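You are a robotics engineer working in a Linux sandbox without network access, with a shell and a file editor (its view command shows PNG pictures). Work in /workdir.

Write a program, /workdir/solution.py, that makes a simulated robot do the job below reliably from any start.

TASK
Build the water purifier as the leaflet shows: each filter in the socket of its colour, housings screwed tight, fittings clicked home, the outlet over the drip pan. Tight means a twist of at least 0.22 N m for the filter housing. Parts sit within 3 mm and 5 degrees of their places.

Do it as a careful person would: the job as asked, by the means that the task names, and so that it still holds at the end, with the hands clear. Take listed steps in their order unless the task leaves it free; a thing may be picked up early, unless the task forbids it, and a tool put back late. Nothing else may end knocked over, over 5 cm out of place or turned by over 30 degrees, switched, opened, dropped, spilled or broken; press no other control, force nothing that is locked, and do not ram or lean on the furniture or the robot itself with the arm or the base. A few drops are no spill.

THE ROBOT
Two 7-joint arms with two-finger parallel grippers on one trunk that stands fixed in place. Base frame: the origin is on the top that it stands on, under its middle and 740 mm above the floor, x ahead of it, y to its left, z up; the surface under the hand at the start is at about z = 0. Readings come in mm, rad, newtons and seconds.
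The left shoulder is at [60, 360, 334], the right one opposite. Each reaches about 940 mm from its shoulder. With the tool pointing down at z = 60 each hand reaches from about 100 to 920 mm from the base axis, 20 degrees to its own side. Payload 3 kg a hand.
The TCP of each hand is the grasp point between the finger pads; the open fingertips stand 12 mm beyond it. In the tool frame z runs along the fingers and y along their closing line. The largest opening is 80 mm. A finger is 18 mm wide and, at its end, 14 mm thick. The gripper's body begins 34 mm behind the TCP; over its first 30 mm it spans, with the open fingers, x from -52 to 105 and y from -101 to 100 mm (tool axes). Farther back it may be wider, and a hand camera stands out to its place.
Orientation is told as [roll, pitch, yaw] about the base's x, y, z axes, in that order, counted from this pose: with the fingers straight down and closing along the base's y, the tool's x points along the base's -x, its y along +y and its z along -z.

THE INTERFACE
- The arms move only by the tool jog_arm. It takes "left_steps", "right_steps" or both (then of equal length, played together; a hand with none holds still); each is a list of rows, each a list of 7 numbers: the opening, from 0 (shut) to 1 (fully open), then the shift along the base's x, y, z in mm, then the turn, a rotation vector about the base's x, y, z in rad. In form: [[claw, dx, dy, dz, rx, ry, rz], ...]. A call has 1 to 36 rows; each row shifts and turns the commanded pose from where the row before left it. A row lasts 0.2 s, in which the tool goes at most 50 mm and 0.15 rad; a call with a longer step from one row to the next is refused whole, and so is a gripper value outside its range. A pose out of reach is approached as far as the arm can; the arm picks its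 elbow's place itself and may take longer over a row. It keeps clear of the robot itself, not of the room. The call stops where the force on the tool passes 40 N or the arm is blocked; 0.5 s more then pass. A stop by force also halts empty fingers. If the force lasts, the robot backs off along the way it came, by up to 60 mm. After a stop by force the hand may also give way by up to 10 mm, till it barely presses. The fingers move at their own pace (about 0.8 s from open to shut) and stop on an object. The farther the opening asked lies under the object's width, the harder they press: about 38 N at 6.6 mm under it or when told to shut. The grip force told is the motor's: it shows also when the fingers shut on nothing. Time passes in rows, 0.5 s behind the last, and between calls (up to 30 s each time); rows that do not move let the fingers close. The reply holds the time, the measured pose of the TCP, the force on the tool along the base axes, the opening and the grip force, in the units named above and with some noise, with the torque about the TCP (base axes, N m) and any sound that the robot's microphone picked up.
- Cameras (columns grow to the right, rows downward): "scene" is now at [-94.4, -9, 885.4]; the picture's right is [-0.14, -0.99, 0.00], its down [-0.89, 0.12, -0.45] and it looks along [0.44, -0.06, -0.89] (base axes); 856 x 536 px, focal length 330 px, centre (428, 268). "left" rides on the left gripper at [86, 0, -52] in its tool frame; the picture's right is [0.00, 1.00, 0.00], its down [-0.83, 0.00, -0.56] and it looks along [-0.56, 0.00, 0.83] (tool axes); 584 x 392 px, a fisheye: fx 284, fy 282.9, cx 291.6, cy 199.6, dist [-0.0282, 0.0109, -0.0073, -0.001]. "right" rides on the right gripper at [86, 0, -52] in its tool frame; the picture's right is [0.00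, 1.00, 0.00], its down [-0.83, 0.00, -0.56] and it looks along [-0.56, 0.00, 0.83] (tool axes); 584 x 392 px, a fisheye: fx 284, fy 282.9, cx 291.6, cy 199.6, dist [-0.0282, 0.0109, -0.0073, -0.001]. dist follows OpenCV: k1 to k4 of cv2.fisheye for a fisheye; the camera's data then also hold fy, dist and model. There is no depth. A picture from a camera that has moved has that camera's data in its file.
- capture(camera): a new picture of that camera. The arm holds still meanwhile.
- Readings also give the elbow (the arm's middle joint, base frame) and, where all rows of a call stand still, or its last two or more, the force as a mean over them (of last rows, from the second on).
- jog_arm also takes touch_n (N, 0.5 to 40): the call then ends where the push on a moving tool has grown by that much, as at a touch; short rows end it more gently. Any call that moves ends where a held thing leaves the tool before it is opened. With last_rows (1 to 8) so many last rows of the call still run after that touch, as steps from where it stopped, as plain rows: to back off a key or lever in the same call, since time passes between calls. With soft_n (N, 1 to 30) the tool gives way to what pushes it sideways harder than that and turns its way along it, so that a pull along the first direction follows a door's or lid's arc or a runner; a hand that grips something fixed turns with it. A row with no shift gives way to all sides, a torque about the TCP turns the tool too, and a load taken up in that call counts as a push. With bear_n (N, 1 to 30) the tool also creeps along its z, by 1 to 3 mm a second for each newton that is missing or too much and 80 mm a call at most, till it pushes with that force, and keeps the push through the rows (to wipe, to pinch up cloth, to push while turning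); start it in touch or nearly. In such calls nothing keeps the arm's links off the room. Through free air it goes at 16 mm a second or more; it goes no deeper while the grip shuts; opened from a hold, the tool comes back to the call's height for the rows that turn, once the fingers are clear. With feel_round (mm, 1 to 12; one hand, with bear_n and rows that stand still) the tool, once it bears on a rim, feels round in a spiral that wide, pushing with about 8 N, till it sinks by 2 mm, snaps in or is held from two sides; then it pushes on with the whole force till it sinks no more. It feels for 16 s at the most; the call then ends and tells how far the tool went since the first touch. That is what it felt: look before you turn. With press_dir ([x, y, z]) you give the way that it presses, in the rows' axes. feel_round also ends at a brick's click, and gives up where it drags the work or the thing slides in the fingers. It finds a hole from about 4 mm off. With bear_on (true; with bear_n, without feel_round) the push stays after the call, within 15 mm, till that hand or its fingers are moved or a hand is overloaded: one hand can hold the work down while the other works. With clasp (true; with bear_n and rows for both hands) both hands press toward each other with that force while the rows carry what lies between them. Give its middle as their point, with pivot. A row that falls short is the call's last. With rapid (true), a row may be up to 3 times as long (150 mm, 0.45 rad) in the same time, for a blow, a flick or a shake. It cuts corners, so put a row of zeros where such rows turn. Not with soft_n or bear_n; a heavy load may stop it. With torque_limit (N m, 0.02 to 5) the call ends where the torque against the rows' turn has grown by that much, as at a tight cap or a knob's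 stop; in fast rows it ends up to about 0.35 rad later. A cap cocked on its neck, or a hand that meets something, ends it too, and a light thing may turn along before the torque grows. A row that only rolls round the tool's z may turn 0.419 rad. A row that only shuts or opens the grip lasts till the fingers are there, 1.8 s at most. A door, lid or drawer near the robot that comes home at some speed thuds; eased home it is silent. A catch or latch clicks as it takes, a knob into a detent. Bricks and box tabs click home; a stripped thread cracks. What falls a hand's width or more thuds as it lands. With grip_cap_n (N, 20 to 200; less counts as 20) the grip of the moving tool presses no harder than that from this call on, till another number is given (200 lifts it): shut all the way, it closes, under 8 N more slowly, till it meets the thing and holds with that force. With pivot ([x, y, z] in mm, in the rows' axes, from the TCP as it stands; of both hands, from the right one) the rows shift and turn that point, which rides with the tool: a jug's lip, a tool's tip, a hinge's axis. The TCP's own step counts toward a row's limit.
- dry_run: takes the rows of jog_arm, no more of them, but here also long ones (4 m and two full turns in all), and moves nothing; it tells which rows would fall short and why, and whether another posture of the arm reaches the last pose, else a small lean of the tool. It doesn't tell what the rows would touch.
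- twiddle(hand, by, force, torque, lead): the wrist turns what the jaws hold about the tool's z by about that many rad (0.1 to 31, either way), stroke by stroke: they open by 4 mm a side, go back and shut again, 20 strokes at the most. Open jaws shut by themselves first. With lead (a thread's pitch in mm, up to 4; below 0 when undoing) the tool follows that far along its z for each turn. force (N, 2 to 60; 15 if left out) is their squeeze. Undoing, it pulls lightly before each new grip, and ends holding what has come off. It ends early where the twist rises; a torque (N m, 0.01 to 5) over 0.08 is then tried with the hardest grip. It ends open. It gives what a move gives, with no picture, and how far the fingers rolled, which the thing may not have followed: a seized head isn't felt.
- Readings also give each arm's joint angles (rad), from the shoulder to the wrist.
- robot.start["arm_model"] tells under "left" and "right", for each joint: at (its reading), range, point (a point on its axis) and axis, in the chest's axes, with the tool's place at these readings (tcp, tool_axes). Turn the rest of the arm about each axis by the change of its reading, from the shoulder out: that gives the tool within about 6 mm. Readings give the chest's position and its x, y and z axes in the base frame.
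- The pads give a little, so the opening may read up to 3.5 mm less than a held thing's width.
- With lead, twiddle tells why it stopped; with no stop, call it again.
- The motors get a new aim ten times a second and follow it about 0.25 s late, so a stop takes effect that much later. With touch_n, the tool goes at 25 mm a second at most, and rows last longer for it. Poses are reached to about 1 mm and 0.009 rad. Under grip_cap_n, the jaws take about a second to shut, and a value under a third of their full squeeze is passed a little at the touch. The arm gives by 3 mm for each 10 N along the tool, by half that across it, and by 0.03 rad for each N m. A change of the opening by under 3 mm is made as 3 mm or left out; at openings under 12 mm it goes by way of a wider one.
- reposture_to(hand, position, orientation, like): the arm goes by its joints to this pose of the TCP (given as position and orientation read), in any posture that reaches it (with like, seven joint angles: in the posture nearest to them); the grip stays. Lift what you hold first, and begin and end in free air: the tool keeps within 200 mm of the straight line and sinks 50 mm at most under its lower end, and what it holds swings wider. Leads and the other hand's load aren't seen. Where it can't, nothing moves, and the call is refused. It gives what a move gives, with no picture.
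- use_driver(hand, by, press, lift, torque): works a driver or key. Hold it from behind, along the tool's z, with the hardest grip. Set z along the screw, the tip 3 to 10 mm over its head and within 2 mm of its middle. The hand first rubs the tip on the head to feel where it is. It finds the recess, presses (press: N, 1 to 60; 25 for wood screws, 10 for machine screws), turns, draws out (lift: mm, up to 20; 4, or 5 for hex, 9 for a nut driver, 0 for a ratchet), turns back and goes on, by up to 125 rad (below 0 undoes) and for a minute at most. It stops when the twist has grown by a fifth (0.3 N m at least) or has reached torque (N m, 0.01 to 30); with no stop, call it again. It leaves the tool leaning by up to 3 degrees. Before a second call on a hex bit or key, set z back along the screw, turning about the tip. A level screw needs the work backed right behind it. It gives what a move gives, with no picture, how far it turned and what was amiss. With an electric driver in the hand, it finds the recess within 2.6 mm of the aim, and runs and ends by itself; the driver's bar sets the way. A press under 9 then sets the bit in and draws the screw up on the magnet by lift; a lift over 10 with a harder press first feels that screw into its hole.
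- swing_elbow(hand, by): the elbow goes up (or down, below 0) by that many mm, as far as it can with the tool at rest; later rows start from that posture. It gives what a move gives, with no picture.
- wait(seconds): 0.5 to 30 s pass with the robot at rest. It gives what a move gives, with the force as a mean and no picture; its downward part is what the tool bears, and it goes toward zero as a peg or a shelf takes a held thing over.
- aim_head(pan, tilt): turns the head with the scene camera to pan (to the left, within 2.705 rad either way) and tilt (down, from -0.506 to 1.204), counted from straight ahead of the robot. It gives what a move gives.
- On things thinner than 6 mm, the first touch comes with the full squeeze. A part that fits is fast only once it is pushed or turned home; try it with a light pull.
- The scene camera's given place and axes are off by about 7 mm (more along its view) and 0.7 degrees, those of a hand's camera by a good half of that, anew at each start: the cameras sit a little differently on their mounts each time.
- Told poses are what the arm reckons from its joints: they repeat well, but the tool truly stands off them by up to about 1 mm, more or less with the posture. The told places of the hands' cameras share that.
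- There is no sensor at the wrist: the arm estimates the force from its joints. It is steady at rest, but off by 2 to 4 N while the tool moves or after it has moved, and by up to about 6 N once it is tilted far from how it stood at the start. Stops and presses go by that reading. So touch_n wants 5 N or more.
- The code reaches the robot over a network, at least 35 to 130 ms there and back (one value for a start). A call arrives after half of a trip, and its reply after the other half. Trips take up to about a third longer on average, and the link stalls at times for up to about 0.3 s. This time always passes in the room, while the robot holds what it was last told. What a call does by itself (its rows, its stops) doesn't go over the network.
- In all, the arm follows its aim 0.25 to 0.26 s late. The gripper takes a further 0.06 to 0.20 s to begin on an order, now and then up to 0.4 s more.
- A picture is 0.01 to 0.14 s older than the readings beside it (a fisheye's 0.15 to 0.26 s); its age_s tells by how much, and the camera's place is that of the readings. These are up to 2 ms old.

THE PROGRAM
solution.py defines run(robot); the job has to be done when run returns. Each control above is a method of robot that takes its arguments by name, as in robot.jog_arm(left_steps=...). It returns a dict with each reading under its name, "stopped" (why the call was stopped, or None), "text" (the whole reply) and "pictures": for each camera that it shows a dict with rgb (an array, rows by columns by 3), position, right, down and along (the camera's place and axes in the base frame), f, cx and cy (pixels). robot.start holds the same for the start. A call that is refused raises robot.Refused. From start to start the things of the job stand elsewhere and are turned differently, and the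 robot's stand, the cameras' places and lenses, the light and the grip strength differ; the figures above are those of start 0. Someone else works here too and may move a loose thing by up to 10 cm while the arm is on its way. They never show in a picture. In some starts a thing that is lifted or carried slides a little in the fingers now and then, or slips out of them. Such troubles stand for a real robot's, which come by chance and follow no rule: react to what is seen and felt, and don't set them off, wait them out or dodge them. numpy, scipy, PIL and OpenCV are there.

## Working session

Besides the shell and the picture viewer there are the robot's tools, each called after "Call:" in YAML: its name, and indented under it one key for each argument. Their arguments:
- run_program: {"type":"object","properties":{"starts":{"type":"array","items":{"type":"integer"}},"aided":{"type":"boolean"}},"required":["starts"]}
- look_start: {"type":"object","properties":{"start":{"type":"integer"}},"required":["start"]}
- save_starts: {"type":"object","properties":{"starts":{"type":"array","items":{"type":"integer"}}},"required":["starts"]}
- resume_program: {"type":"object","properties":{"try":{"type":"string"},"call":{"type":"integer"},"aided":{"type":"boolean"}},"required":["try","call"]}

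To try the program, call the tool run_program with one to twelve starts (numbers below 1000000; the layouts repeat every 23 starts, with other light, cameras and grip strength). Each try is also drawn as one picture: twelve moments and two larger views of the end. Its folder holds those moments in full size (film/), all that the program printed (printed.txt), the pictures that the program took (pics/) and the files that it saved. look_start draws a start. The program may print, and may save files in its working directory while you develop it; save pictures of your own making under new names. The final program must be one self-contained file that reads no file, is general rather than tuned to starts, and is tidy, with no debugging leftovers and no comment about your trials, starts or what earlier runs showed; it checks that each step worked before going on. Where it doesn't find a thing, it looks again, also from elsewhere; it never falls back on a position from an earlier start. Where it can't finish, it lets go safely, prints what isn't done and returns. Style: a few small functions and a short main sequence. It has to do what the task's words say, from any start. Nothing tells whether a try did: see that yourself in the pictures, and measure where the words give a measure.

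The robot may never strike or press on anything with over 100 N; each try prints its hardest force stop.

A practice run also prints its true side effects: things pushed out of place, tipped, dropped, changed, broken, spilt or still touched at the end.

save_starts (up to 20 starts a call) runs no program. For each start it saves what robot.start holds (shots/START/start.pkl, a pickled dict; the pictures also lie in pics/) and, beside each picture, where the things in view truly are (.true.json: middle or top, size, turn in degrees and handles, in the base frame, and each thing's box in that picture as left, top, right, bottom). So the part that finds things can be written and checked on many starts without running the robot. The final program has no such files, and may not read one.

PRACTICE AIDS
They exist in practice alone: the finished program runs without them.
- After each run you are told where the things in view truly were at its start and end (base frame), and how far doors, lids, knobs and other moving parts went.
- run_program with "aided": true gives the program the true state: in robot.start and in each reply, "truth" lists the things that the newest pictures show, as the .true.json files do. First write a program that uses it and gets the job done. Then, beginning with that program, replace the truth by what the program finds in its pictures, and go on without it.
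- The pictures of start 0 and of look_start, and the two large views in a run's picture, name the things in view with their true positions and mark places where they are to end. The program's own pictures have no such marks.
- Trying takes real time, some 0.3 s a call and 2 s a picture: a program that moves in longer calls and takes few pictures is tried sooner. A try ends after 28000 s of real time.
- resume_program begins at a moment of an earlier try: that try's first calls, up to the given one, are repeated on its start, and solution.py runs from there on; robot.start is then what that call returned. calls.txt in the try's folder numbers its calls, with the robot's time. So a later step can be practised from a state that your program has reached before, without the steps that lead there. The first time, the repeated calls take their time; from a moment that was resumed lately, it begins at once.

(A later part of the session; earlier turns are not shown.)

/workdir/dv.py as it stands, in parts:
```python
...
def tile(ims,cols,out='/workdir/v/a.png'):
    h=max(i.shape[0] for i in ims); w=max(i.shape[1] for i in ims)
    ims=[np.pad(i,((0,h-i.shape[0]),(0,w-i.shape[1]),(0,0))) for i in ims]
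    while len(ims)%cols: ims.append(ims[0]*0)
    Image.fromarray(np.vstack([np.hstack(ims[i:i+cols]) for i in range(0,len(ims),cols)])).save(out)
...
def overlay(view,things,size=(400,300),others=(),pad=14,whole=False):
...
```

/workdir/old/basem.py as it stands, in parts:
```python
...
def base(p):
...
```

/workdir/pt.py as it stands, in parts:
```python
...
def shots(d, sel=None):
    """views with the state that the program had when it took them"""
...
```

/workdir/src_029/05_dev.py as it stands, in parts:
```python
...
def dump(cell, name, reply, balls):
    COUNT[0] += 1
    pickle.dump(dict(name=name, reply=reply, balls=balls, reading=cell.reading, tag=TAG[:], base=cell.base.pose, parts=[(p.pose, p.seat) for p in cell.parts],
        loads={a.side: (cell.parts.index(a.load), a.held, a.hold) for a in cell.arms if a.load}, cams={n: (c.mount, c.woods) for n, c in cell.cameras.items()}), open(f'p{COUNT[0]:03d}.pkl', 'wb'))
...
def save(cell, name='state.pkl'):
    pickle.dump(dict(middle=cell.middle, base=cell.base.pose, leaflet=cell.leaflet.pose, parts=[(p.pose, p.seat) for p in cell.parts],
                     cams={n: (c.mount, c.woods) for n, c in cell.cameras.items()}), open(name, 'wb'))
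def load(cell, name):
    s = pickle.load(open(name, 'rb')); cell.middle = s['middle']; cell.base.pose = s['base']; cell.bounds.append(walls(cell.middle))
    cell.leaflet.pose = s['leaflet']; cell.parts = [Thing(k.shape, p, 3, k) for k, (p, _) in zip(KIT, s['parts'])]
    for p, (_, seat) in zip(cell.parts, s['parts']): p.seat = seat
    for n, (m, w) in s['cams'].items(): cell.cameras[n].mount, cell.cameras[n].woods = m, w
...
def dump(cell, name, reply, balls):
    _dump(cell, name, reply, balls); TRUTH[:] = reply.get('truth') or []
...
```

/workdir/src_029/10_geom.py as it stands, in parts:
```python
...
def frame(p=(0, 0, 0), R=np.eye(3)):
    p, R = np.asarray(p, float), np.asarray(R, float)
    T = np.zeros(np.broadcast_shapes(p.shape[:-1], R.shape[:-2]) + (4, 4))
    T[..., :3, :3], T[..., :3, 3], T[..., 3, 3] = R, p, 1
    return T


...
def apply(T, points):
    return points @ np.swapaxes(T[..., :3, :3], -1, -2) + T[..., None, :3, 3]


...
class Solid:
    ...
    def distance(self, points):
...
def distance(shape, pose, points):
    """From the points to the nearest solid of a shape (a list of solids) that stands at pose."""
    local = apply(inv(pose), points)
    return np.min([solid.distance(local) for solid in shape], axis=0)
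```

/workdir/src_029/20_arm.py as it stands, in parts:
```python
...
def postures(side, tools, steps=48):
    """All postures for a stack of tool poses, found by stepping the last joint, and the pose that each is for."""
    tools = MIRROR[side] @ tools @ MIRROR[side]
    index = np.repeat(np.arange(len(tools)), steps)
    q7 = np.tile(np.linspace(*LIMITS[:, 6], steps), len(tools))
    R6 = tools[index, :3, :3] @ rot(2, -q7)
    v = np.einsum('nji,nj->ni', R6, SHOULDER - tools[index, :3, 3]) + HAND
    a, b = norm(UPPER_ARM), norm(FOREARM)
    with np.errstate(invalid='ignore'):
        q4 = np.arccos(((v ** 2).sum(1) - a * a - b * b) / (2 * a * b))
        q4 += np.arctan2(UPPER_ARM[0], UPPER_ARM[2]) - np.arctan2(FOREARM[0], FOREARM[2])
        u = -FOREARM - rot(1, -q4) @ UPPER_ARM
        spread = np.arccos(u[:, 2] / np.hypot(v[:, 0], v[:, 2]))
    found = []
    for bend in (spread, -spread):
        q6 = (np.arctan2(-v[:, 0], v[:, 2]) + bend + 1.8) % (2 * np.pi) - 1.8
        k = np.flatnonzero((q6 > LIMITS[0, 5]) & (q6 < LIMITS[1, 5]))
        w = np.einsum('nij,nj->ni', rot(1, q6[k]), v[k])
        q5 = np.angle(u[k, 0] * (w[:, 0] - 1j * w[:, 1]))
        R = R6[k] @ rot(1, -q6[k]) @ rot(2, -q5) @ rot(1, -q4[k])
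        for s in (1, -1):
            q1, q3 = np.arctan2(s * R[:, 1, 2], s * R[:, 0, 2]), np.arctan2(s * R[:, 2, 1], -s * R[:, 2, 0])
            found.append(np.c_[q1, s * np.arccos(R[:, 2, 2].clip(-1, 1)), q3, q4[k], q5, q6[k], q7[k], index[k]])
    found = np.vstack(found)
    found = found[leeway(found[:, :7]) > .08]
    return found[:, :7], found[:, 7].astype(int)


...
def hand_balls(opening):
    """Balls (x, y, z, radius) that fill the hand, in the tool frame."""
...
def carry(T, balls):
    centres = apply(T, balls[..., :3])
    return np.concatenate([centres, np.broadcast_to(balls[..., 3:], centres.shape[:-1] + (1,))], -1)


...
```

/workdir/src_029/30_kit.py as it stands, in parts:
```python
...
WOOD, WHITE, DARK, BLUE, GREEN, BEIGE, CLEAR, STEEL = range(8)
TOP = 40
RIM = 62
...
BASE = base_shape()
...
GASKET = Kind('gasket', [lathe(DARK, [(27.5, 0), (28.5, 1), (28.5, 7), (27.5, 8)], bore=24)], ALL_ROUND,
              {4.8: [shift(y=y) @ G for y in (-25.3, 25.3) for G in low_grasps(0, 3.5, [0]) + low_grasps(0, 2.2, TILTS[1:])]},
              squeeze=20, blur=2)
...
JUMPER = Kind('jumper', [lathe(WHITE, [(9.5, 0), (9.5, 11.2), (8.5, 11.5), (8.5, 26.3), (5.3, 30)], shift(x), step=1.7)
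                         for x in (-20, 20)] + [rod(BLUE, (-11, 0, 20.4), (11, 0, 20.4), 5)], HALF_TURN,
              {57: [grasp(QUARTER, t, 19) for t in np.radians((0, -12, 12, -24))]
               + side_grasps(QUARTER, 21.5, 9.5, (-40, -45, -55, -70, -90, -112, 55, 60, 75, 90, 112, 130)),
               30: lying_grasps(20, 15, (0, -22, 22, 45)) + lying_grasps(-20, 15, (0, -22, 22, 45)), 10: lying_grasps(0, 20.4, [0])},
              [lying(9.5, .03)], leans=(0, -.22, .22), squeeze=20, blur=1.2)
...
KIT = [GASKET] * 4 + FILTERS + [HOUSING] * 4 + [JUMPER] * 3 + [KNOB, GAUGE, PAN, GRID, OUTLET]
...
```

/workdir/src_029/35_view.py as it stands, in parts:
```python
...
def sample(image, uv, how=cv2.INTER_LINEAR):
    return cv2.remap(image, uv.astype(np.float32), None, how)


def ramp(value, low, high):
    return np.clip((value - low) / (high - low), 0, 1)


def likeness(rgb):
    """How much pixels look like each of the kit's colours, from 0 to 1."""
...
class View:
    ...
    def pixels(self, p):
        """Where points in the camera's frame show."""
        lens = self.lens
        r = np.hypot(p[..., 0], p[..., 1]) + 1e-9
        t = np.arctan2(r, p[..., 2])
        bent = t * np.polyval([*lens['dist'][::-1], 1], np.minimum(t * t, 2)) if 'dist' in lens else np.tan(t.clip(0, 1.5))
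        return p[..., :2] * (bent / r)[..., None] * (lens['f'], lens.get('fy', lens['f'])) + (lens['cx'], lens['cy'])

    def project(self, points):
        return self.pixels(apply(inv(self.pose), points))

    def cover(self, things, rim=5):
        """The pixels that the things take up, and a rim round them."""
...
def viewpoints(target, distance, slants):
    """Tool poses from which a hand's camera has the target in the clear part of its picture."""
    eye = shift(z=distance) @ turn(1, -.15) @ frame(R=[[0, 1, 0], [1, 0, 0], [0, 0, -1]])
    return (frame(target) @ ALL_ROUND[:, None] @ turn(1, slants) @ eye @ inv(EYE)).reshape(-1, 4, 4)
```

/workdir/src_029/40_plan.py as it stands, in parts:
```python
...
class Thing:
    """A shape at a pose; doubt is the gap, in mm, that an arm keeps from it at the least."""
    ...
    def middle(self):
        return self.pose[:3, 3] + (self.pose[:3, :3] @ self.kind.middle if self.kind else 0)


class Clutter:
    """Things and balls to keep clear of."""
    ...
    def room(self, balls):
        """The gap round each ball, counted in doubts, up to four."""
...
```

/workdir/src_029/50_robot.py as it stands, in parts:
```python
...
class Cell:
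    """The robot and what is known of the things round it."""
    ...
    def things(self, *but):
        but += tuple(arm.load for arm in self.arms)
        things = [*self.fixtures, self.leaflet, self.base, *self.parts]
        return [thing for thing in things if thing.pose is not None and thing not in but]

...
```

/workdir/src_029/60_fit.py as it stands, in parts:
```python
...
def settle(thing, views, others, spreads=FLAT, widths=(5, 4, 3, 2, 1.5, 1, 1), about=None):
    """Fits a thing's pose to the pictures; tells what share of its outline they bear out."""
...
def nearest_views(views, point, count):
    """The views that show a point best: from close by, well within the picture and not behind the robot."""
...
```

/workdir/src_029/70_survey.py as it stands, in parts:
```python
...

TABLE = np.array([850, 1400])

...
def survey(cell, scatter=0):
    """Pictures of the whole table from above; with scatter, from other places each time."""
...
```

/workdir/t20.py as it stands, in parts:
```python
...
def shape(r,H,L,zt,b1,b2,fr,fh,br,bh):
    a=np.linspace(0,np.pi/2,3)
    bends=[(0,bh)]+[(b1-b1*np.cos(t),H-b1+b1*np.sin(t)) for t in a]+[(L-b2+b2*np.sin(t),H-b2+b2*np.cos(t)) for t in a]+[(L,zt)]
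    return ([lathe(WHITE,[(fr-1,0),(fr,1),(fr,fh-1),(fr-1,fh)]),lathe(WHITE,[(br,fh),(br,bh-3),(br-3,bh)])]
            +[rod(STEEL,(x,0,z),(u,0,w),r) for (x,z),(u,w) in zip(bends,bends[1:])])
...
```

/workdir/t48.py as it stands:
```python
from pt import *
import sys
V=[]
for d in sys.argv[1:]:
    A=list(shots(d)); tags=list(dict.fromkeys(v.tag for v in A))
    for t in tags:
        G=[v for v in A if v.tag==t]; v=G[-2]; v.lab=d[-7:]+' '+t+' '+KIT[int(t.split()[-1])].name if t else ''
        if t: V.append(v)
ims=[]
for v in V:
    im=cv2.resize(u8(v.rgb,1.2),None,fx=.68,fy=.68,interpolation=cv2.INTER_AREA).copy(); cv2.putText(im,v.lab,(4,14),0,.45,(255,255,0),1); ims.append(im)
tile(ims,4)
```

Call:
resume_program:
  try: "029_start27"
  call: 450
  aided: true

```text
start 27: the program ran to its end; ended at 1322 s after 227 calls; force stops 0; side effects: none; picture: runs/032_start27/film.png
truly, at the start (base frame, mm): purifier base middle [330.0, 246.0, 31.0], turned -89.0 degrees; gasket middle [246.0, 776.0, 4.0], turned 65.0 degrees; sediment filter middle [459.0, -132.0, 48.0], turned -170.0 degrees; gasket middle [151.0, 244.0, 4.0], turned 134.0 degrees; carbon filter middle [383.0, 491.0, 48.0], turned 166.0 degrees; gasket middle [338.0, 635.0, 4.0], turned -111.0 degrees; membrane filter middle [451.0, 548.0, 48.0], turned -141.0 degrees; gasket middle [274.0, -36.0, 4.0], turned -178.0 degrees; mineral filter middle [419.0, -188.0, 48.0], turned 94.0 degrees; drip pan middle [505.0, 39.0, 9.0], turned 168.0 degrees; drip grid middle [509.0, 261.0, 10.0], turned 131.0 degrees; filter housing middle [528.0, 491.0, 29.0], turned -93.0 degrees; filter housing middle [502.0, 154.0, 29.0], turned 159.0 degrees; filter housing middle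 [479.0, 356.0, 29.0], turned -92.0 degrees; filter housing middle [567.0, -154.0, 29.0], turned -57.0 degrees; pressure gauge middle [145.0, 59.0, 13.0], turned -162.0 degrees
truly, at the end (base frame, mm): purifier base middle [328.0, 247.0, 31.0], turned -89.0 degrees; gasket middle [379.0, 293.0, 44.0], turned 66.0 degrees; sediment filter middle [378.0, 383.0, 88.0], turned -139.0 degrees; gasket middle [383.0, 112.0, 44.0], turned 59.0 degrees; carbon filter middle [379.0, 293.0, 88.0], turned 152.0 degrees; gasket middle [381.0, 202.0, 44.0], turned 161.0 degrees; membrane filter middle [381.0, 203.0, 88.0], turned -170.0 degrees; gasket middle [377.0, 382.0, 44.0], turned -86.0 degrees; mineral filter middle [384.0, 112.0, 89.0], turned 110.0 degrees; drip pan middle [246.0, 322.0, 49.0], turned 98.0 degrees; drip grid middle [523.0, 282.0, 10.0], turned 117.0 degrees; filter housing middle [379.0, 293.0, 99.0], turned 148.0 degrees; filter housing middle [381.0, 203.0, 98.0], turned 160.0 degrees; filter housing middle [382.0, 113.0, 98.0], turned 141.0 degrees; filter housing middle [377.0, 383.0, 99.0], turned 178.0 degrees; pressure gauge middle [314.0, 283.0, 53.0], turned -12.0 degrees
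```

```bash
cd /workdir && ls runs | tail -5 && grep -E "DROP|!!" runs/032_start27/log.txt | cut -c1-150; python t48.py runs/032_start27
```

```text
031_start27
031_start29
031_start34
031_start43
032_start27
DROP 0 jumper [293. 181. 159.  21.  81.  73.] [ 6. -0.  0.]
DROP 1 gauge [ 310.  269.  186.  -14.  -14. -142.] [-1. 17.  0.]
DROP 2 jumper [400. 164. 155. -63.  -6.  22.] [19. 14.  0.]
DROP 3 outlet [ 437.  223.  184.   12. -130. -105.] [-3. -8.  0.]
DROP 4 drip pan [324. 381. 196. -21.  23.  18.] [ -4. -14.   0.]
DROP 5 jumper [386. 223. 170. -11. 132. 114.] [13. -3.  0.]
DROP 6 knob [267. 121. 153.   5. -23. 157.] [  5. -17.   0.]
!! the drip grid is not where it was
```

View /workdir/v/a.png

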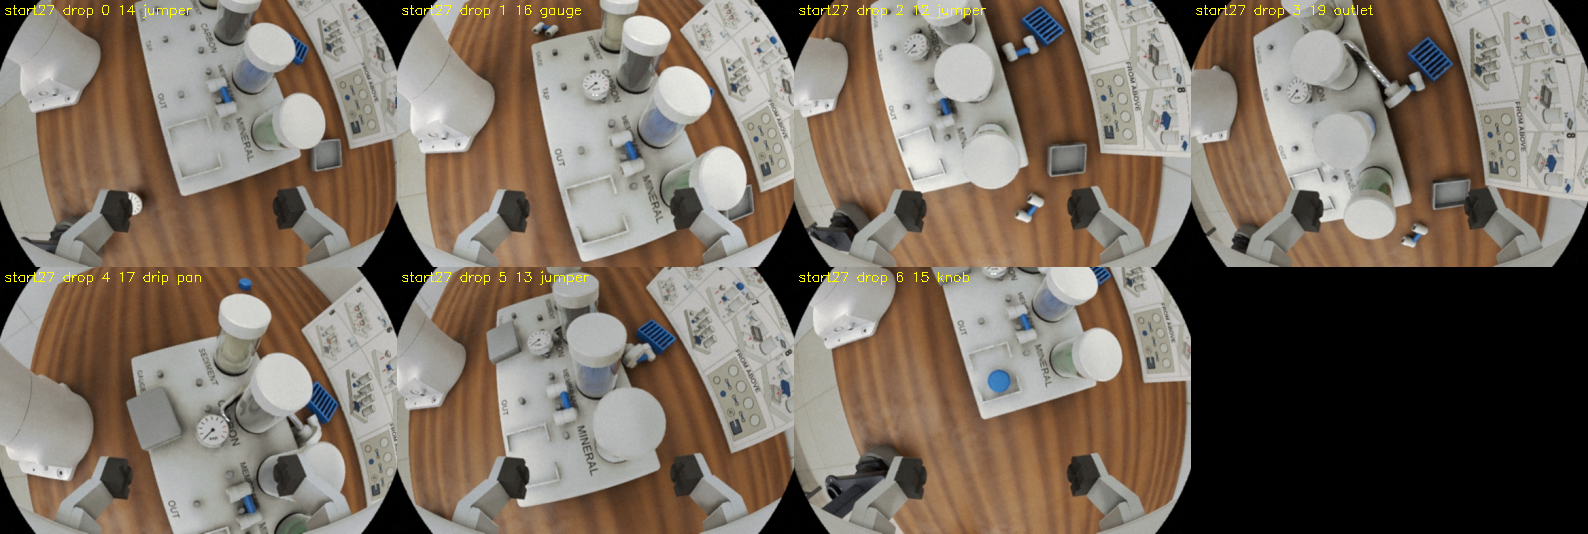

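```bash
cd /workdir
cat > src/65_find.py <<'E'


# ---------------------------------------------------------------- finding parts that lie anyhow

PLATE = [box(WHITE, (-185, -95, TOP - 1), (185, 95, TOP), step=8)]
FREELY = (6, 6, 6, .15, .15, .15)


def novelty(cell, view):
    """For each pixel, how much more it looks like each colour than like the bare table or base; and where that is told."""
    colours, light = likeness(rgb := cv2.GaussianBlur(view.rgb, (0, 0), .7)), np.log(rgb[..., 1] + 6)
    top = Thing([box(WOOD, (*10 - TABLE / 2, -1), (*TABLE / 2 - 10, 0), step=40)], frame(cell.middle), 0)
    free = view.open & ~view.cover([*cell.things(cell.base), Thing(BASE[1:], cell.base.pose, 0)])
    plate = free & view.cover([Thing(PLATE, cell.base.pose, 0)], 1) > 0
    table = free & view.cover([top], 1) & ~view.cover([cell.base]) > 0
    bare = colours[..., WOOD].copy()
    if plate.sum() > 300:
        y, x = np.array(np.nonzero(plate)) / 300
        terms, weights = np.c_[x ** 0, x, y, x * x, x * y, y * y], np.ones(len(x))
        for _ in range(8):
            rest = light[plate] - terms @ np.linalg.lstsq(terms * weights[:, None], light[plate] * weights, rcond=None)[0]
            weights = 1 / (1 + (rest / .05) ** 2)
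        bare[plate] = ramp(np.abs(rest), .16, .04) * ramp(colours[plate][:, WHITE], 0, .6)
    gain = colours - bare[..., None]
    return np.where(gain > 0, gain, 1.5 * gain).astype(np.float32), (plate | table).astype(np.float32)


class Space:
    """A grid of points, each with the colours that the pictures show there unaccounted for, and its gap to known things."""

    def __init__(self, cell, views, low, high, step):
        self.low, self.step = np.array([*low, -step]), step
        grid = np.stack(np.meshgrid(*(np.arange(a, b, step) for a, b in zip(self.low, (*high, 190))), indexing='ij'), -1)
        self.size, self.points = grid.shape[:3], grid.reshape(len(grid), -1, 3)
        votes, total = np.zeros(self.points.shape[:2] + (8,), np.float32), .6
        for view in views:
            p, (gain, told) = apply(inv(view.pose), self.points), novelty(cell, view)
            uv = view.pixels(p)
            weight = sample(told, uv) * (350 / norm(p, axis=-1).clip(350)) ** 3
            votes += np.dstack([sample(np.ascontiguousarray(half), uv) for half in (gain[..., :4], gain[..., 4:])]) * weight[..., None]
            total += weight
        clutter = Clutter([Thing(thing.shape, thing.pose, 3) for thing in cell.things() + cell.bounds[:1]])
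        self.gap = 3 * np.concatenate([clutter.room(np.c_[row, 0 * row[:, 0]]) for row in self.points])
        self.points, self.votes = self.points.reshape(-1, 3), (votes / total[..., None]).reshape(-1, 8)
        self.votes[self.gap < -2] = -1.5

    def index(self, points):
        return np.ravel_multi_index(np.moveaxis(np.round((points - self.low) / self.step).astype(int), -1, 0), self.size, 'clip')

    def matches(self, kind, count):
        """Poses at which a part would fill what is unaccounted for and rest on something, found by climbing from many guesses."""
        random = np.random.default_rng()
        cloud = random.uniform(kind.balls[:, :3].min(0) - 14, kind.balls[:, :3].max(0) + 14, (20000, 3))
        gaps = np.array([solid.distance(cloud) for solid in kind.shape])
        gap, colours = gaps.min(0), np.array([solid.colour for solid in kind.shape])[gaps.argmin(0)]
        own = np.unique(colours)
        within = np.concatenate([np.flatnonzero((gap < 0) & (gap > -3) & (colours == c))[:80 // len(own)] for c in own])
        probes = np.r_[within, np.flatnonzero((gap > 5) & (gap < 9))[:50]]
        cloud, colours, n = cloud[probes] - kind.middle, colours[probes], len(within)

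        def score(poses):
            k = self.index(apply(poses, cloud))
            votes = self.votes[k, colours]
            return votes[:, :n].mean(1) - .5 * votes[:, n:].clip(0).mean(1) - .03 * (self.gap[k[:, :n]].min(1) - 4).clip(0)

        anchors, poses = random.integers(n, size=30000), frame(R=Rotation.random(30000).as_matrix())
        for colour in own:
            chance, k = self.votes[:, colour].clip(1e-3).astype(float) ** 3, colours[anchors] == colour
            poses[k, :3, 3] = random.choice(self.points, k.sum(), p=chance / chance.sum())
        poses[:, :3, 3] -= np.einsum('nij,nj->ni', poses[:, :3, :3], cloud[anchors])
        scores = score(poses)
        for kept, spread in zip(np.geomspace(2500, 300, 70).astype(int), np.geomspace(7, 1.5, 70)):
            best = np.argsort(-scores)[:kept]
            poses, scores = poses[best], scores[best]
            moves = random.normal(0, spread, (kept, 6)) * (random.random((kept, 6)) < .6)
            tried = poses @ frame(moves[:, :3], Rotation.from_rotvec(moves[:, 3:] / norm(cloud, axis=1).mean()).as_matrix())
            better = (new := score(tried)) > scores
            poses[better], scores[better] = tried[better], new[better]
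        found, poses = [], poses @ frame(-kind.middle)
        while len(found) < count and scores.max() > 0:
            found.append((scores.max(), poses[scores.argmax()]))
            scores[apart(kind, poses, found[-1][1]) < 7] = 0
        return found


def apart(kind, poses, pose):
    """How far a part's points lie from where they would at another pose, at most, but for turns that look alike."""
    points = kind.balls[::len(kind.balls) // 10 + 1, :3]
    return norm(apply(poses[..., None, :, :], points) - apply(pose @ kind.alike, points), axis=-1).max(-1).min(-1)
E
sed -i 's/^TABLE = np.array(\[850, 1400\])$//' src/70_survey.py && sed -i 's/^TOP = 40$/TABLE = np.array([850, 1400])\nTOP = 40/' src/30_kit.py
sed -i 's/^GAUGE = Kind(.gauge., \[lathe(WOOD, \[(11, 0), (11, 14)\]), lathe(WOOD, \[(20, 14), (20, 25)\])/&/' src/30_kit.py
cat > cases.py <<'E'
from pt import *
class FakeCell(Cell):
    def __init__(s,d,v):
        class R: start=v.r['reading']
        Cell.__init__(s,R); load(s,d+'/survey.pkl'); s.base.pose=v.r['base']
        for p,(pose,seat) in zip(s.parts,v.r['parts']): p.pose,p.seat=pose,seat
def cases():
    for d in sorted(glob.glob('runs/03[12]_start*')):
        A=list(shots(d))
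        for t in dict.fromkeys(v.tag for v in A):
            if t:
                G=[v for v in A if v.tag==t]; yield d,t,int(t.split()[-1]),G[-3:] if len(G)>4 else G
    for s,t0,t1,kind in ((34,330,360,GASKET),(45,160,205,GASKET),(43,1270,1325,JUMPER),(29,1395,1436,JUMPER),(29,1500,1531,JUMPER),(29,1632,1672,JUMPER)):
        d=f'runs/029_start{s}'; G=list(shots(d,lambda r:t0<=r['reading']['time']<=t1))[:6]
        yield d,'slip %d'%t0,[i for i,p in enumerate(G[-1].parts) if p.pose is None and p.kind is kind][-1],G[3:]+G[:1]
def centre_of(V):
    A=sum(np.eye(3)-np.outer(a,a) for a in [v.pose[:3,:3]@rot(0,-.15)[:,2] for v in V]); 
    return np.mean([v.pose[:3,3]+300*(v.pose[:3,:3]@rot(0,.15)[:,2]) for v in V],0)
if __name__=='__main__':
    C=[(d,t,i,V) for d,t,i,V in cases()]; pickle.dump([(d,t,i,[v.k for v in V]) for d,t,i,V in C],open('tmp/cases.pkl','wb'))
    for n,(d,t,i,V) in enumerate(C): print(n,d,t,KIT[i].name,len(V),centre_of(V).round())
E
python cases.py
```

```text
0 runs/031_start27 drop 0 8 housing 4 [390. 259.  25.]
1 runs/031_start27 drop 1 1 gasket 4 [329.  94.  26.]
2 runs/031_start27 drop 2 4 sediment filter 4 [289. 228.  26.]
3 runs/031_start27 drop 3 13 jumper 4 [323. 238.  25.]
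4 runs/031_start27 drop 4 19 outlet 4 [385. 337.  25.]
5 runs/031_start27 drop 5 15 knob 4 [357. 208.  25.]
6 runs/031_start29 drop 0 19 outlet 4 [ 468. -258.   30.]
7 runs/031_start29 drop 1 11 housing 3 [ 442. -322.   29.]
8 runs/031_start29 drop 2 18 drip grid 4 [363. 172.  25.]
9 runs/031_start29 drop 3 6 membrane filter 4 [ 359. -216.   29.]
10 runs/031_start29 drop 4 1 gasket 4 [310. 131.  25.]
11 runs/031_start29 drop 5 15 knob 4 [298. -79.  27.]
12 runs/031_start34 drop 1 17 drip pan 4 [233.   2.  34.]
13 runs/031_start34 drop 2 16 gauge 4 [259.  40.  37.]
14 runs/031_start34 drop 3 7 mineral filter 3 [259. 547.  38.]
15 runs/031_start34 drop 4 3 gasket 4 [241. -13.  36.]
16 runs/031_start43 drop 0 10 housing 3 [246.  68.   7.]
17 runs/031_start43 drop 1 5 carbon filter 3 [ 212. -279.   31.]
18 runs/031_start43 drop 2 1 gasket 4 [281. -43.  33.]
19 runs/031_start43 drop 3 16 gauge 4 [243.  21.  33.]
20 runs/031_start43 drop 5 12 jumper 4 [457. -96.  33.]
21 runs/032_start27 drop 0 14 jumper 4 [293. 180.  26.]
22 runs/032_start27 drop 1 16 gauge 4 [311. 268.  24.]
23 runs/032_start27 drop 2 12 jumper 4 [400. 163.  25.]
24 runs/032_start27 drop 3 19 outlet 4 [437. 222.  25.]
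25 runs/032_start27 drop 4 17 drip pan 4 [325. 381.  25.]
26 runs/032_start27 drop 5 13 jumper 4 [386. 222.  25.]
27 runs/032_start27 drop 6 15 knob 4 [267. 121.  26.]
28 runs/029_start34 slip 330 gasket 4 [400.  41.  19.]
29 runs/029_start45 slip 160 gasket 4 [411. 125.   9.]
30 runs/029_start43 slip 1270 jumper 4 [332.  85.  13.]
31 runs/029_start29 slip 1395 jumper 4 [368. 227.   7.]
32 runs/029_start29 slip 1500 jumper 4 [469. 166.   5.]
33 runs/029_start29 slip 1632 jumper 4 [261.  68.   3.]
```

```bash
cd /workdir && cat > t50.py <<'E'
from cases import *
import sys,time
C=pickle.load(open('tmp/cases.pkl','rb')); sel=[int(a) for a in sys.argv[2:]] or range(len(C))
F='tmp/found_%d.pkl'
ims=[]
for n in sel:
    d,t,i,ks=C[n]; V=list(shots(d,ks)); cell=FakeCell(d,V[-1]); kind=KIT[i]
    for m in range(n):
        if C[m][0]==d and 'drop' in t and os.path.exists(F%m): cell.parts[C[m][2]].pose=pickle.load(open(F%m,'rb'))
    c=centre_of(V); t0=time.time()
    S=Space(cell,V,c[:2]-170,c[:2]+170,3.5); t1=time.time(); M=S.matches(kind,14); t2=time.time()
    R=[]
    for score,pose in M:
        g=Thing(kind.shape,pose,0,kind); sup=settle(g,V,cell.things(),FREELY,(6,4,3,2,1.5,1,1)); R.append((score,sup,g))
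    R.sort(key=lambda r:-(.5*r[0]+r[1]))
    T=[t for v in V for t in v.truth if R and norm(t['centre']-R[0][2].middle)<25]
    print(n,kind.name,'%.0f %.0f %.0f s'%(t1-t0,t2-t1,time.time()-t2),[(round(float(a),2),round(float(b),2),int(apart(kind,g.pose,R[0][2].pose))) for a,b,g in R[:5]],R and (R[0][2].middle.round(),int(np.degrees(np.arccos(R[0][2].pose[2,2])))),T and (T[0]['name'],T[0]['centre'],T[0]['tilt']),flush=True)
    if R:
        g=R[0][2]; pickle.dump(g.pose,open(F%n,'wb'))
        for v in nearest_views(V,g.middle,2):
            im=overlay(v,[g],(200,170),cell.things()); cv2.putText(im,str(n),(2,12),0,.45,(255,255,0),1); ims.append(im)
tile(ims,8,sys.argv[1])
E
rm -f tmp/found_*; (python t50.py v/a.png $(seq 0 15) > tmp/a.txt 2>&1 & python t50.py v/b.png $(seq 16 33) > tmp/b.txt 2>&1; wait); cat tmp/a.txt tmp/b.txt
```

```text
0 housing 1 1 2 s [(0.34, 0.34, 0), (0.34, 0.34, 1), (0.34, 0.3, 7), (0.33, 0.3, 20), (0.32, 0.3, 108)] (array([380., 236.,  87.]), 61) ('filter housing', [379.0, 235.0, 88.0], 63)
1 gasket 1 1 2 s [(0.65, 0.97, 0), (0.64, 0.97, 47), (0.63, 0.97, 2), (0.6, 0.97, 0), (0.59, 0.97, 1)] (array([334.,  88.,  44.]), 2) ('gasket', [334.0, 88.0, 44.0], 0)
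2 sediment filter 1 1 2 s [(0.24, 0.25, 0), (0.24, 0.25, 5), (0.25, 0.21, 33), (0.23, 0.21, 32), (0.23, 0.2, 118)] (array([320., 221.,  68.]), 119) ('filter housing', [341.0, 226.0, 75.0], 95)
3 jumper 2 1 2 s [(0.21, 0.32, 0), (0.2, 0.31, 55), (0.23, 0.29, 12), (0.21, 0.29, 36), (0.2, 0.28, 11)] (array([338., 268.,  68.]), 55) []
4 outlet 1 1 3 s [(0.44, 0.46, 0), (0.46, 0.36, 131), (0.44, 0.32, 145), (0.45, 0.3, 154), (0.44, 0.31, 117)] (array([250., 202.,  69.]), 124) []
5 knob 1 1 1 s [(0.83, 0.89, 0), (0.82, 0.88, 27), (0.79, 0.88, 25), (0.81, 0.86, 34), (0.82, 0.84, 15)] (array([449., 279.,  13.]), 63) ('flow knob', [450.0, 279.0, 10.0], 180)
6 outlet 1 1 4 s [(0.51, 0.65, 0), (0.51, 0.3, 115), (0.51, 0.28, 206), (0.53, 0.26, 183), (0.5, 0.27, 196)] (array([ 428., -179.,   28.]), 57) []
7 housing 1 1 2 s [(0.58, 0.78, 0), (0.56, 0.77, 0), (0.55, 0.78, 3), (0.53, 0.77, 2), (0.53, 0.77, 3)] (array([ 443., -322.,   29.]), 88) ('filter housing', [442.0, -323.0, 29.0], 89)
8 drip grid 1 1 5 s [(0.72, 0.81, 0), (0.61, 0.85, 17), (0.7, 0.8, 10), (0.68, 0.81, 10), (0.64, 0.8, 1)] (array([348., 243.,  28.]), 76) ('drip grid', [358.0, 234.0, 18.0], 180)
9 membrane filter 1 1 2 s [(0.74, 0.9, 0), (0.65, 0.93, 1), (0.67, 0.92, 1), (0.63, 0.94, 1), (0.62, 0.94, 1)] (array([ 273., -253.,    8.]), 85) ('membrane filter', [277.0, -251.0, 18.0], 90)
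10 gasket 1 1 2 s [(0.62, 0.98, 0), (0.61, 0.98, 46), (0.6, 0.98, 3), (0.6, 0.98, 47), (0.58, 0.98, 47)] (array([299., 131.,  42.]), 179) ('gasket', [299.0, 131.0, 44.0], 0)
11 knob 1 0 1 s [(0.77, 0.95, 0), (0.77, 0.95, 1), (0.77, 0.94, 3), (0.74, 0.96, 8), (0.73, 0.94, 5)] (array([ 325., -113.,   49.]), 35) ('flow knob', [324.0, -113.0, 54.0], 16)
12 drip pan 1 1 4 s [(0.68, 0.86, 0), (0.67, 0.85, 0), (0.68, 0.84, 57), (0.68, 0.83, 1), (0.68, 0.74, 96)] (array([97., -3.,  8.]), 6) ('drip pan', [98.0, -3.0, 9.0], 180)
13 gauge 1 1 1 s [(0.28, 0.44, 0), (0.31, 0.41, 23), (0.28, 0.38, 14), (0.28, 0.37, 23), (0.3, 0.33, 21)] (array([266.,   7.,  54.]), 168) ('pressure gauge', [260.0, 4.0, 60.0], 90)
14 mineral filter 1 1 1 s [(0.37, 0.25, 0), (0.37, 0.26, 1), (0.37, 0.25, 6), (0.38, 0.24, 29), (0.38, 0.24, 28)] (array([258., 544.,  46.]), 118) ('filter housing', [258.0, 546.0, 29.0], 89)
15 gasket 1 1 1 s [(0.32, 0.65, 0), (0.34, 0.62, 23), (0.34, 0.62, 5), (0.33, 0.62, 21), (0.33, 0.62, 44)] (array([402., 113., 120.]), 157) []
16 housing 1 1 1 s [(0.56, 0.88, 0), (0.56, 0.88, 1), (0.54, 0.89, 1), (0.55, 0.88, 1), (0.53, 0.89, 1)] (array([ 83., -15.,  29.]), 90) ('filter housing', [84.0, -16.0, 29.0], 89)
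17 carbon filter 1 1 1 s [(0.4, 0.69, 0), (0.39, 0.69, 2), (0.33, 0.7, 1), (0.33, 0.5, 60), (0.33, 0.35, 138)] (array([ 156., -290.,   15.]), 90) ('carbon filter', [155.0, -291.0, 17.0], 90)
18 gasket 1 0 2 s [(0.63, 0.96, 0), (0.6, 0.96, 0), (0.57, 0.96, 2), (0.57, 0.96, 47), (0.56, 0.96, 1)] (array([274., -31.,  43.]), 2) ('gasket', [274.0, -31.0, 44.0], 0)
19 gauge 1 1 1 s [(0.36, 0.94, 0), (0.36, 0.94, 7), (0.37, 0.94, 18), (0.36, 0.9, 12), (0.36, 0.9, 23)] (array([180.,  58.,  12.]), 151) ('pressure gauge', [179.0, 62.0, 13.0], 180)
20 jumper 1 1 2 s [(0.69, 0.85, 0), (0.65, 0.83, 2), (0.66, 0.83, 1), (0.64, 0.83, 6), (0.64, 0.82, 13)] (array([ 555., -116.,   13.]), 38) []
21 jumper 1 1 2 s [(0.52, 0.41, 0), (0.53, 0.4, 9), (0.51, 0.34, 35), (0.52, 0.29, 44), (0.52, 0.29, 37)] (array([338., 182.,  51.]), 95) []
22 gauge 1 1 1 s [(0.22, 0.27, 0), (0.21, 0.25, 119), (0.24, 0.2, 16), (0.24, 0.2, 12), (0.23, 0.2, 121)] (array([423., 145.,  58.]), 89) []
23 jumper 1 1 2 s [(0.69, 0.93, 0), (0.7, 0.92, 2), (0.69, 0.92, 1), (0.66, 0.93, 0), (0.64, 0.92, 2)] (array([472., 247.,   9.]), 89) []
24 outlet 1 1 4 s [(0.42, 0.49, 0), (0.39, 0.49, 43), (0.38, 0.46, 20), (0.38, 0.45, 20), (0.45, 0.41, 164)] (array([426., 282.,  38.]), 91) []
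25 drip pan 1 1 4 s [(0.61, 0.7, 0), (0.59, 0.68, 70), (0.6, 0.49, 56), (0.54, 0.49, 64), (0.56, 0.46, 62)] (array([222., 317.,  28.]), 102) []
26 jumper 1 1 2 s [(0.42, 0.24, 0), (0.42, 0.24, 14), (0.42, 0.24, 17), (0.42, 0.23, 4), (0.42, 0.24, 5)] (array([535., 288.,  18.]), 75) ('drip grid', [523.0, 282.0, 10.0], 0)
27 knob 1 1 1 s [(0.83, 0.97, 0), (0.83, 0.98, 3), (0.83, 0.97, 3), (0.82, 0.97, 2), (0.82, 0.97, 2)] (array([271., 107.,  46.]), 2) []
28 gasket 1 1 2 s [(0.56, 0.92, 0), (0.56, 0.91, 47), (0.54, 0.92, 1), (0.52, 0.91, 47), (0.5, 0.92, 47)] (array([403.,  45.,  57.]), 26) ('gasket', [403.0, 45.0, 57.0], 152)
29 gasket 1 1 1 s [(0.63, 0.9, 0), (0.62, 0.9, 46), (0.55, 0.9, 0), (0.54, 0.9, 3), (0.53, 0.9, 47)] (array([425.,  69.,  27.]), 116) ('gasket', [425.0, 69.0, 27.0], 64)
30 jumper 1 1 2 s [(0.5, 0.45, 0), (0.5, 0.44, 36), (0.5, 0.43, 29), (0.51, 0.35, 42), (0.5, 0.34, 64)] (array([366., 107.,  69.]), 141) []
31 jumper 1 1 2 s [(0.53, 0.94, 0), (0.52, 0.95, 0), (0.5, 0.95, 0), (0.49, 0.95, 0), (0.49, 0.95, 0)] (array([502., 318.,  15.]), 141) []
32 jumper 1 1 2 s [(0.71, 0.94, 0), (0.69, 0.94, 4), (0.71, 0.93, 15), (0.68, 0.94, 2), (0.67, 0.94, 3)] (array([482., 241.,  16.]), 95) []
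33 jumper 1 1 2 s [(0.45, 0.58, 0), (0.46, 0.53, 10), (0.46, 0.49, 31), (0.45, 0.48, 14), (0.45, 0.44, 33)] (array([255., 105.,  62.]), 12) []
```

```bash
cd /workdir && python -c "
from PIL import Image
a,b=Image.open('v/a.png'),Image.open('v/b.png'); c=Image.new('RGB',(max(a.width,b.width),a.height+b.height)); c.paste(a,(0,0)); c.paste(b,(0,a.height)); c.save('v/c.png')"
```

```text
(no output)
```

View /workdir/v/c.png

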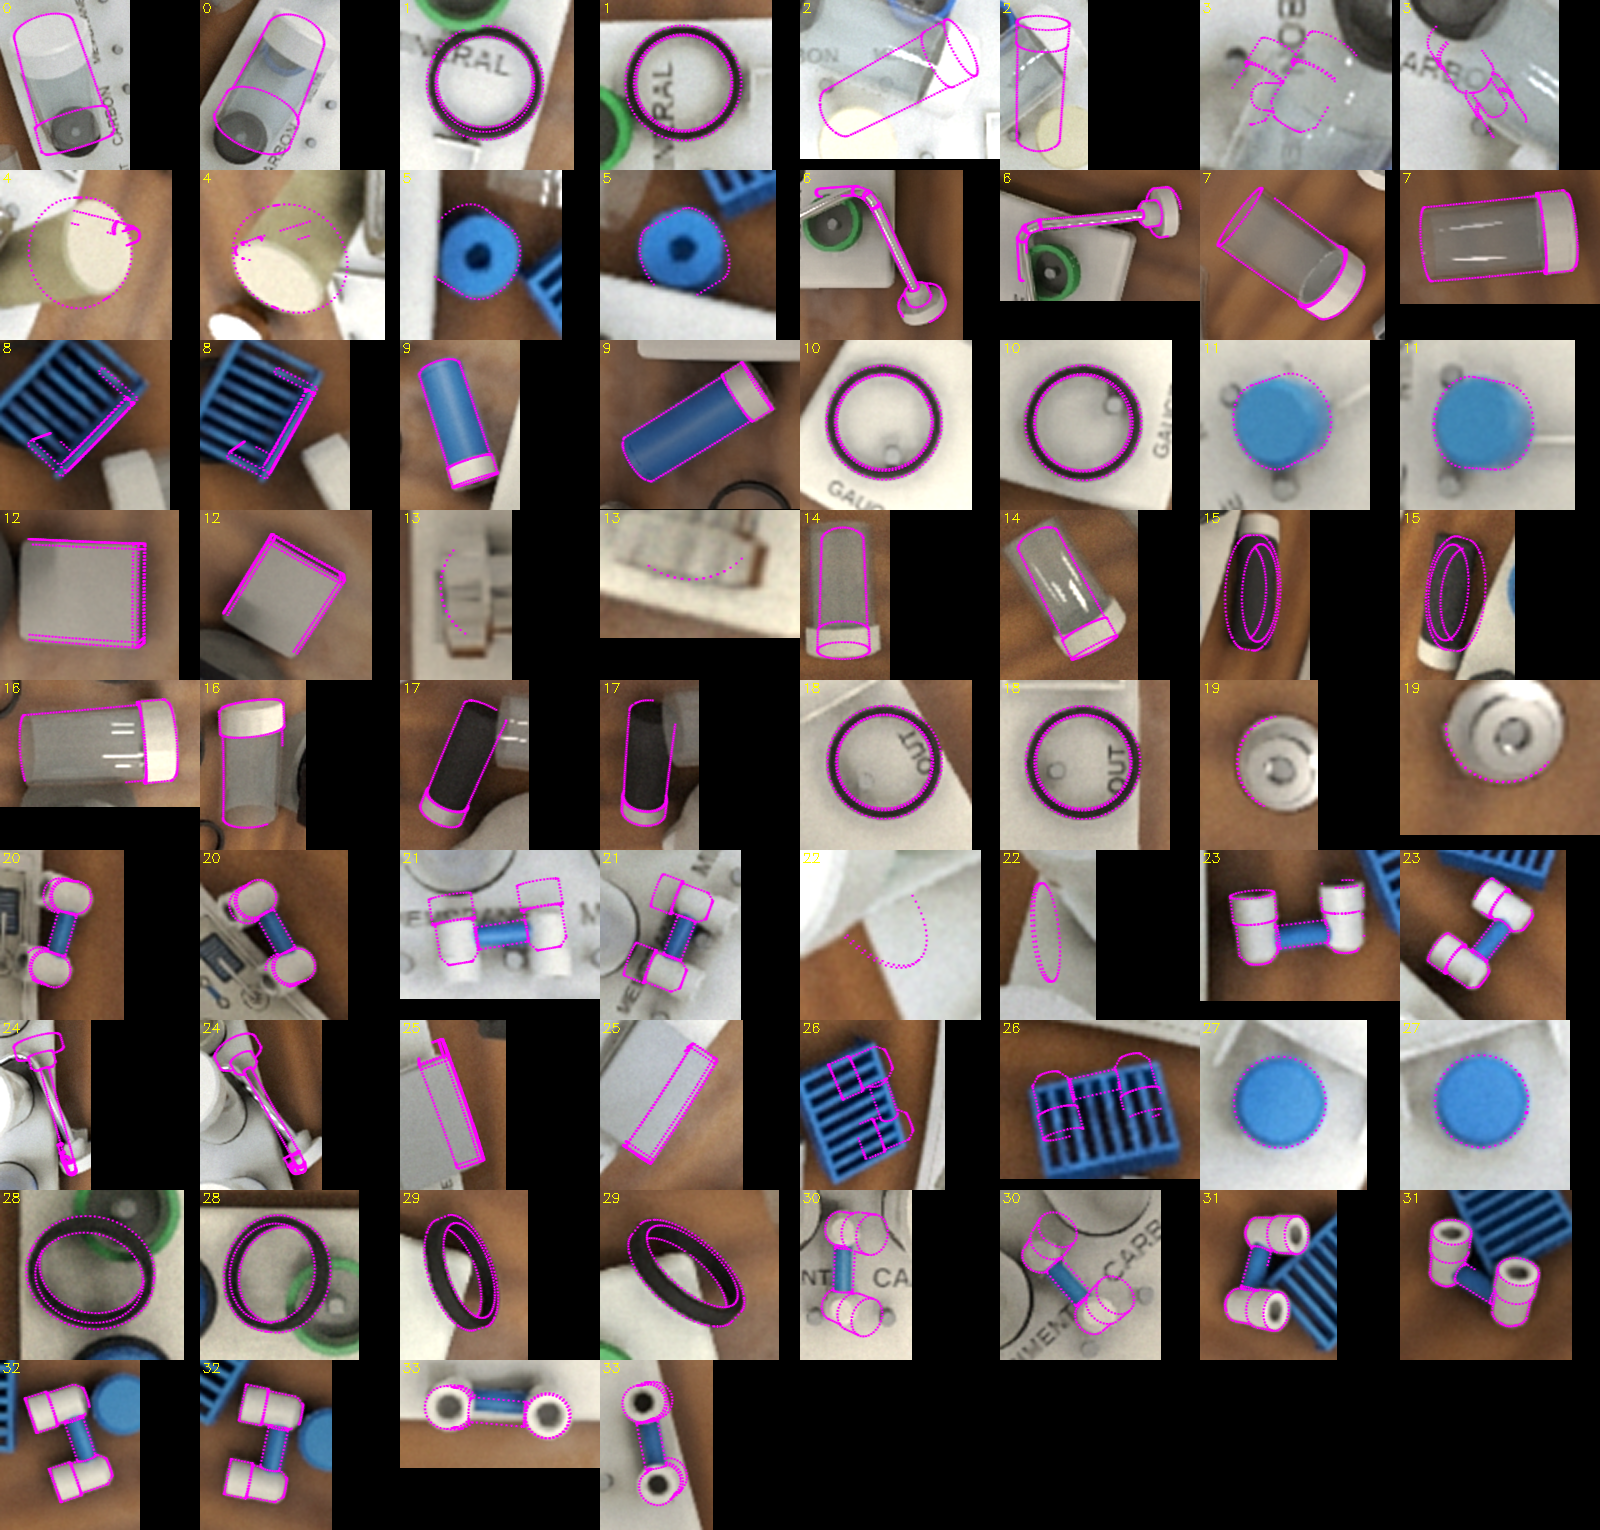

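```bash
cd /workdir && cat > t51.py <<'E'
from cases import *
C=pickle.load(open('tmp/cases.pkl','rb')); ims=[]
for n,p in ((13,(260,4,60)),(19,(179,62,13)),(22,(314,283,53)),(5,(450,279,10)),(2,(267,234,88)),(8,(358,234,18)),(33,(255,105,58)),(25,(246,322,49))):
    d,t,i,ks=C[n]; V=list(shots(d,ks))
    print(n,[ (v.pose[:3,3]-p).round() for v in V])
    for v in V[:4]:
        u=v.project(np.array([p],float))[0].astype(int); r=40 if n not in(2,25) else 60
        im=u8(np.pad(v.rgb,((r,r),(r,r),(0,0)))[u[1]:u[1]+2*r,u[0]:u[0]+2*r],1.15); ims.append(cv2.resize(im,(200,200),interpolation=cv2.INTER_CUBIC))
tile(ims,8)
for s in (-.7,-.5,0,.25,.5,.7,.9):
    T=viewpoints(np.zeros(3),240,[s])[0]; print(s,'tilt %.0f'%np.degrees(np.arccos(-T[2,2])),'tcp',T[:3,3].round(),'eye',(T@EYE)[:3,3].round(),'low %.0f'%(carry(T,hand_balls(80))@[0,0,1,-1]).min())
E
python t51.py
```

```text
13 [array([  2.,  34., 279.]), array([ -2.,  38., 271.]), array([ -2.,  36., 279.]), array([ -0.,  34., 279.])]
19 [array([ 58., -39., 320.]), array([ 62., -43., 321.]), array([ 62., -43., 320.]), array([ 63., -40., 320.])]
22 [array([ -1., -18., 271.]), array([ -1., 129., 235.]), array([ -44., -152.,  235.]), array([ 12., -88., 263.])]
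5 [array([-91., -73., 315.]), array([-91.,  74., 278.]), array([-117., -142.,  305.]), array([-96., -74., 315.])]
2 [array([ 24.,  -8., 238.]), array([ 20.,  -4., 238.]), array([ -2., -77., 228.]), array([ 20.,  -9., 238.])]
8 [array([ -1., -64., 304.]), array([  6., -66., 313.]), array([  9., -60., 304.]), array([  7., -60., 305.])]
33 [array([  84., -124.,  275.]), array([ 48.,  -8., 227.]), array([-15.,  -7., 235.]), array([-18.,  -5., 234.])]
25 [array([ 81.,  56., 277.]), array([ 80., 135., 266.]), array([ 37., -79., 239.]), array([ 77.,  55., 276.])]
-0.7 tilt 14 tcp [-58.  -0. 155.] eye [-155.    0.  184.] low 141
-0.5 tilt 3 tcp [-27.  -0. 163.] eye [-115.    0.  211.] low 151
0 tilt 26 tcp [ 55.  -0. 156.] eye [  0.   0. 240.] low 142
0.25 tilt 40 tcp [ 92.  -0. 137.] eye [ 59.   0. 233.] low 123
0.5 tilt 54 tcp [123.  -0. 110.] eye [115.   0. 211.] low 96
0.7 tilt 66 tcp [142.  -0.  84.] eye [155.   0. 184.] low 56
0.9 tilt 77 tcp [156.  -0.  54.] eye [188.   0. 149.] low 14
```

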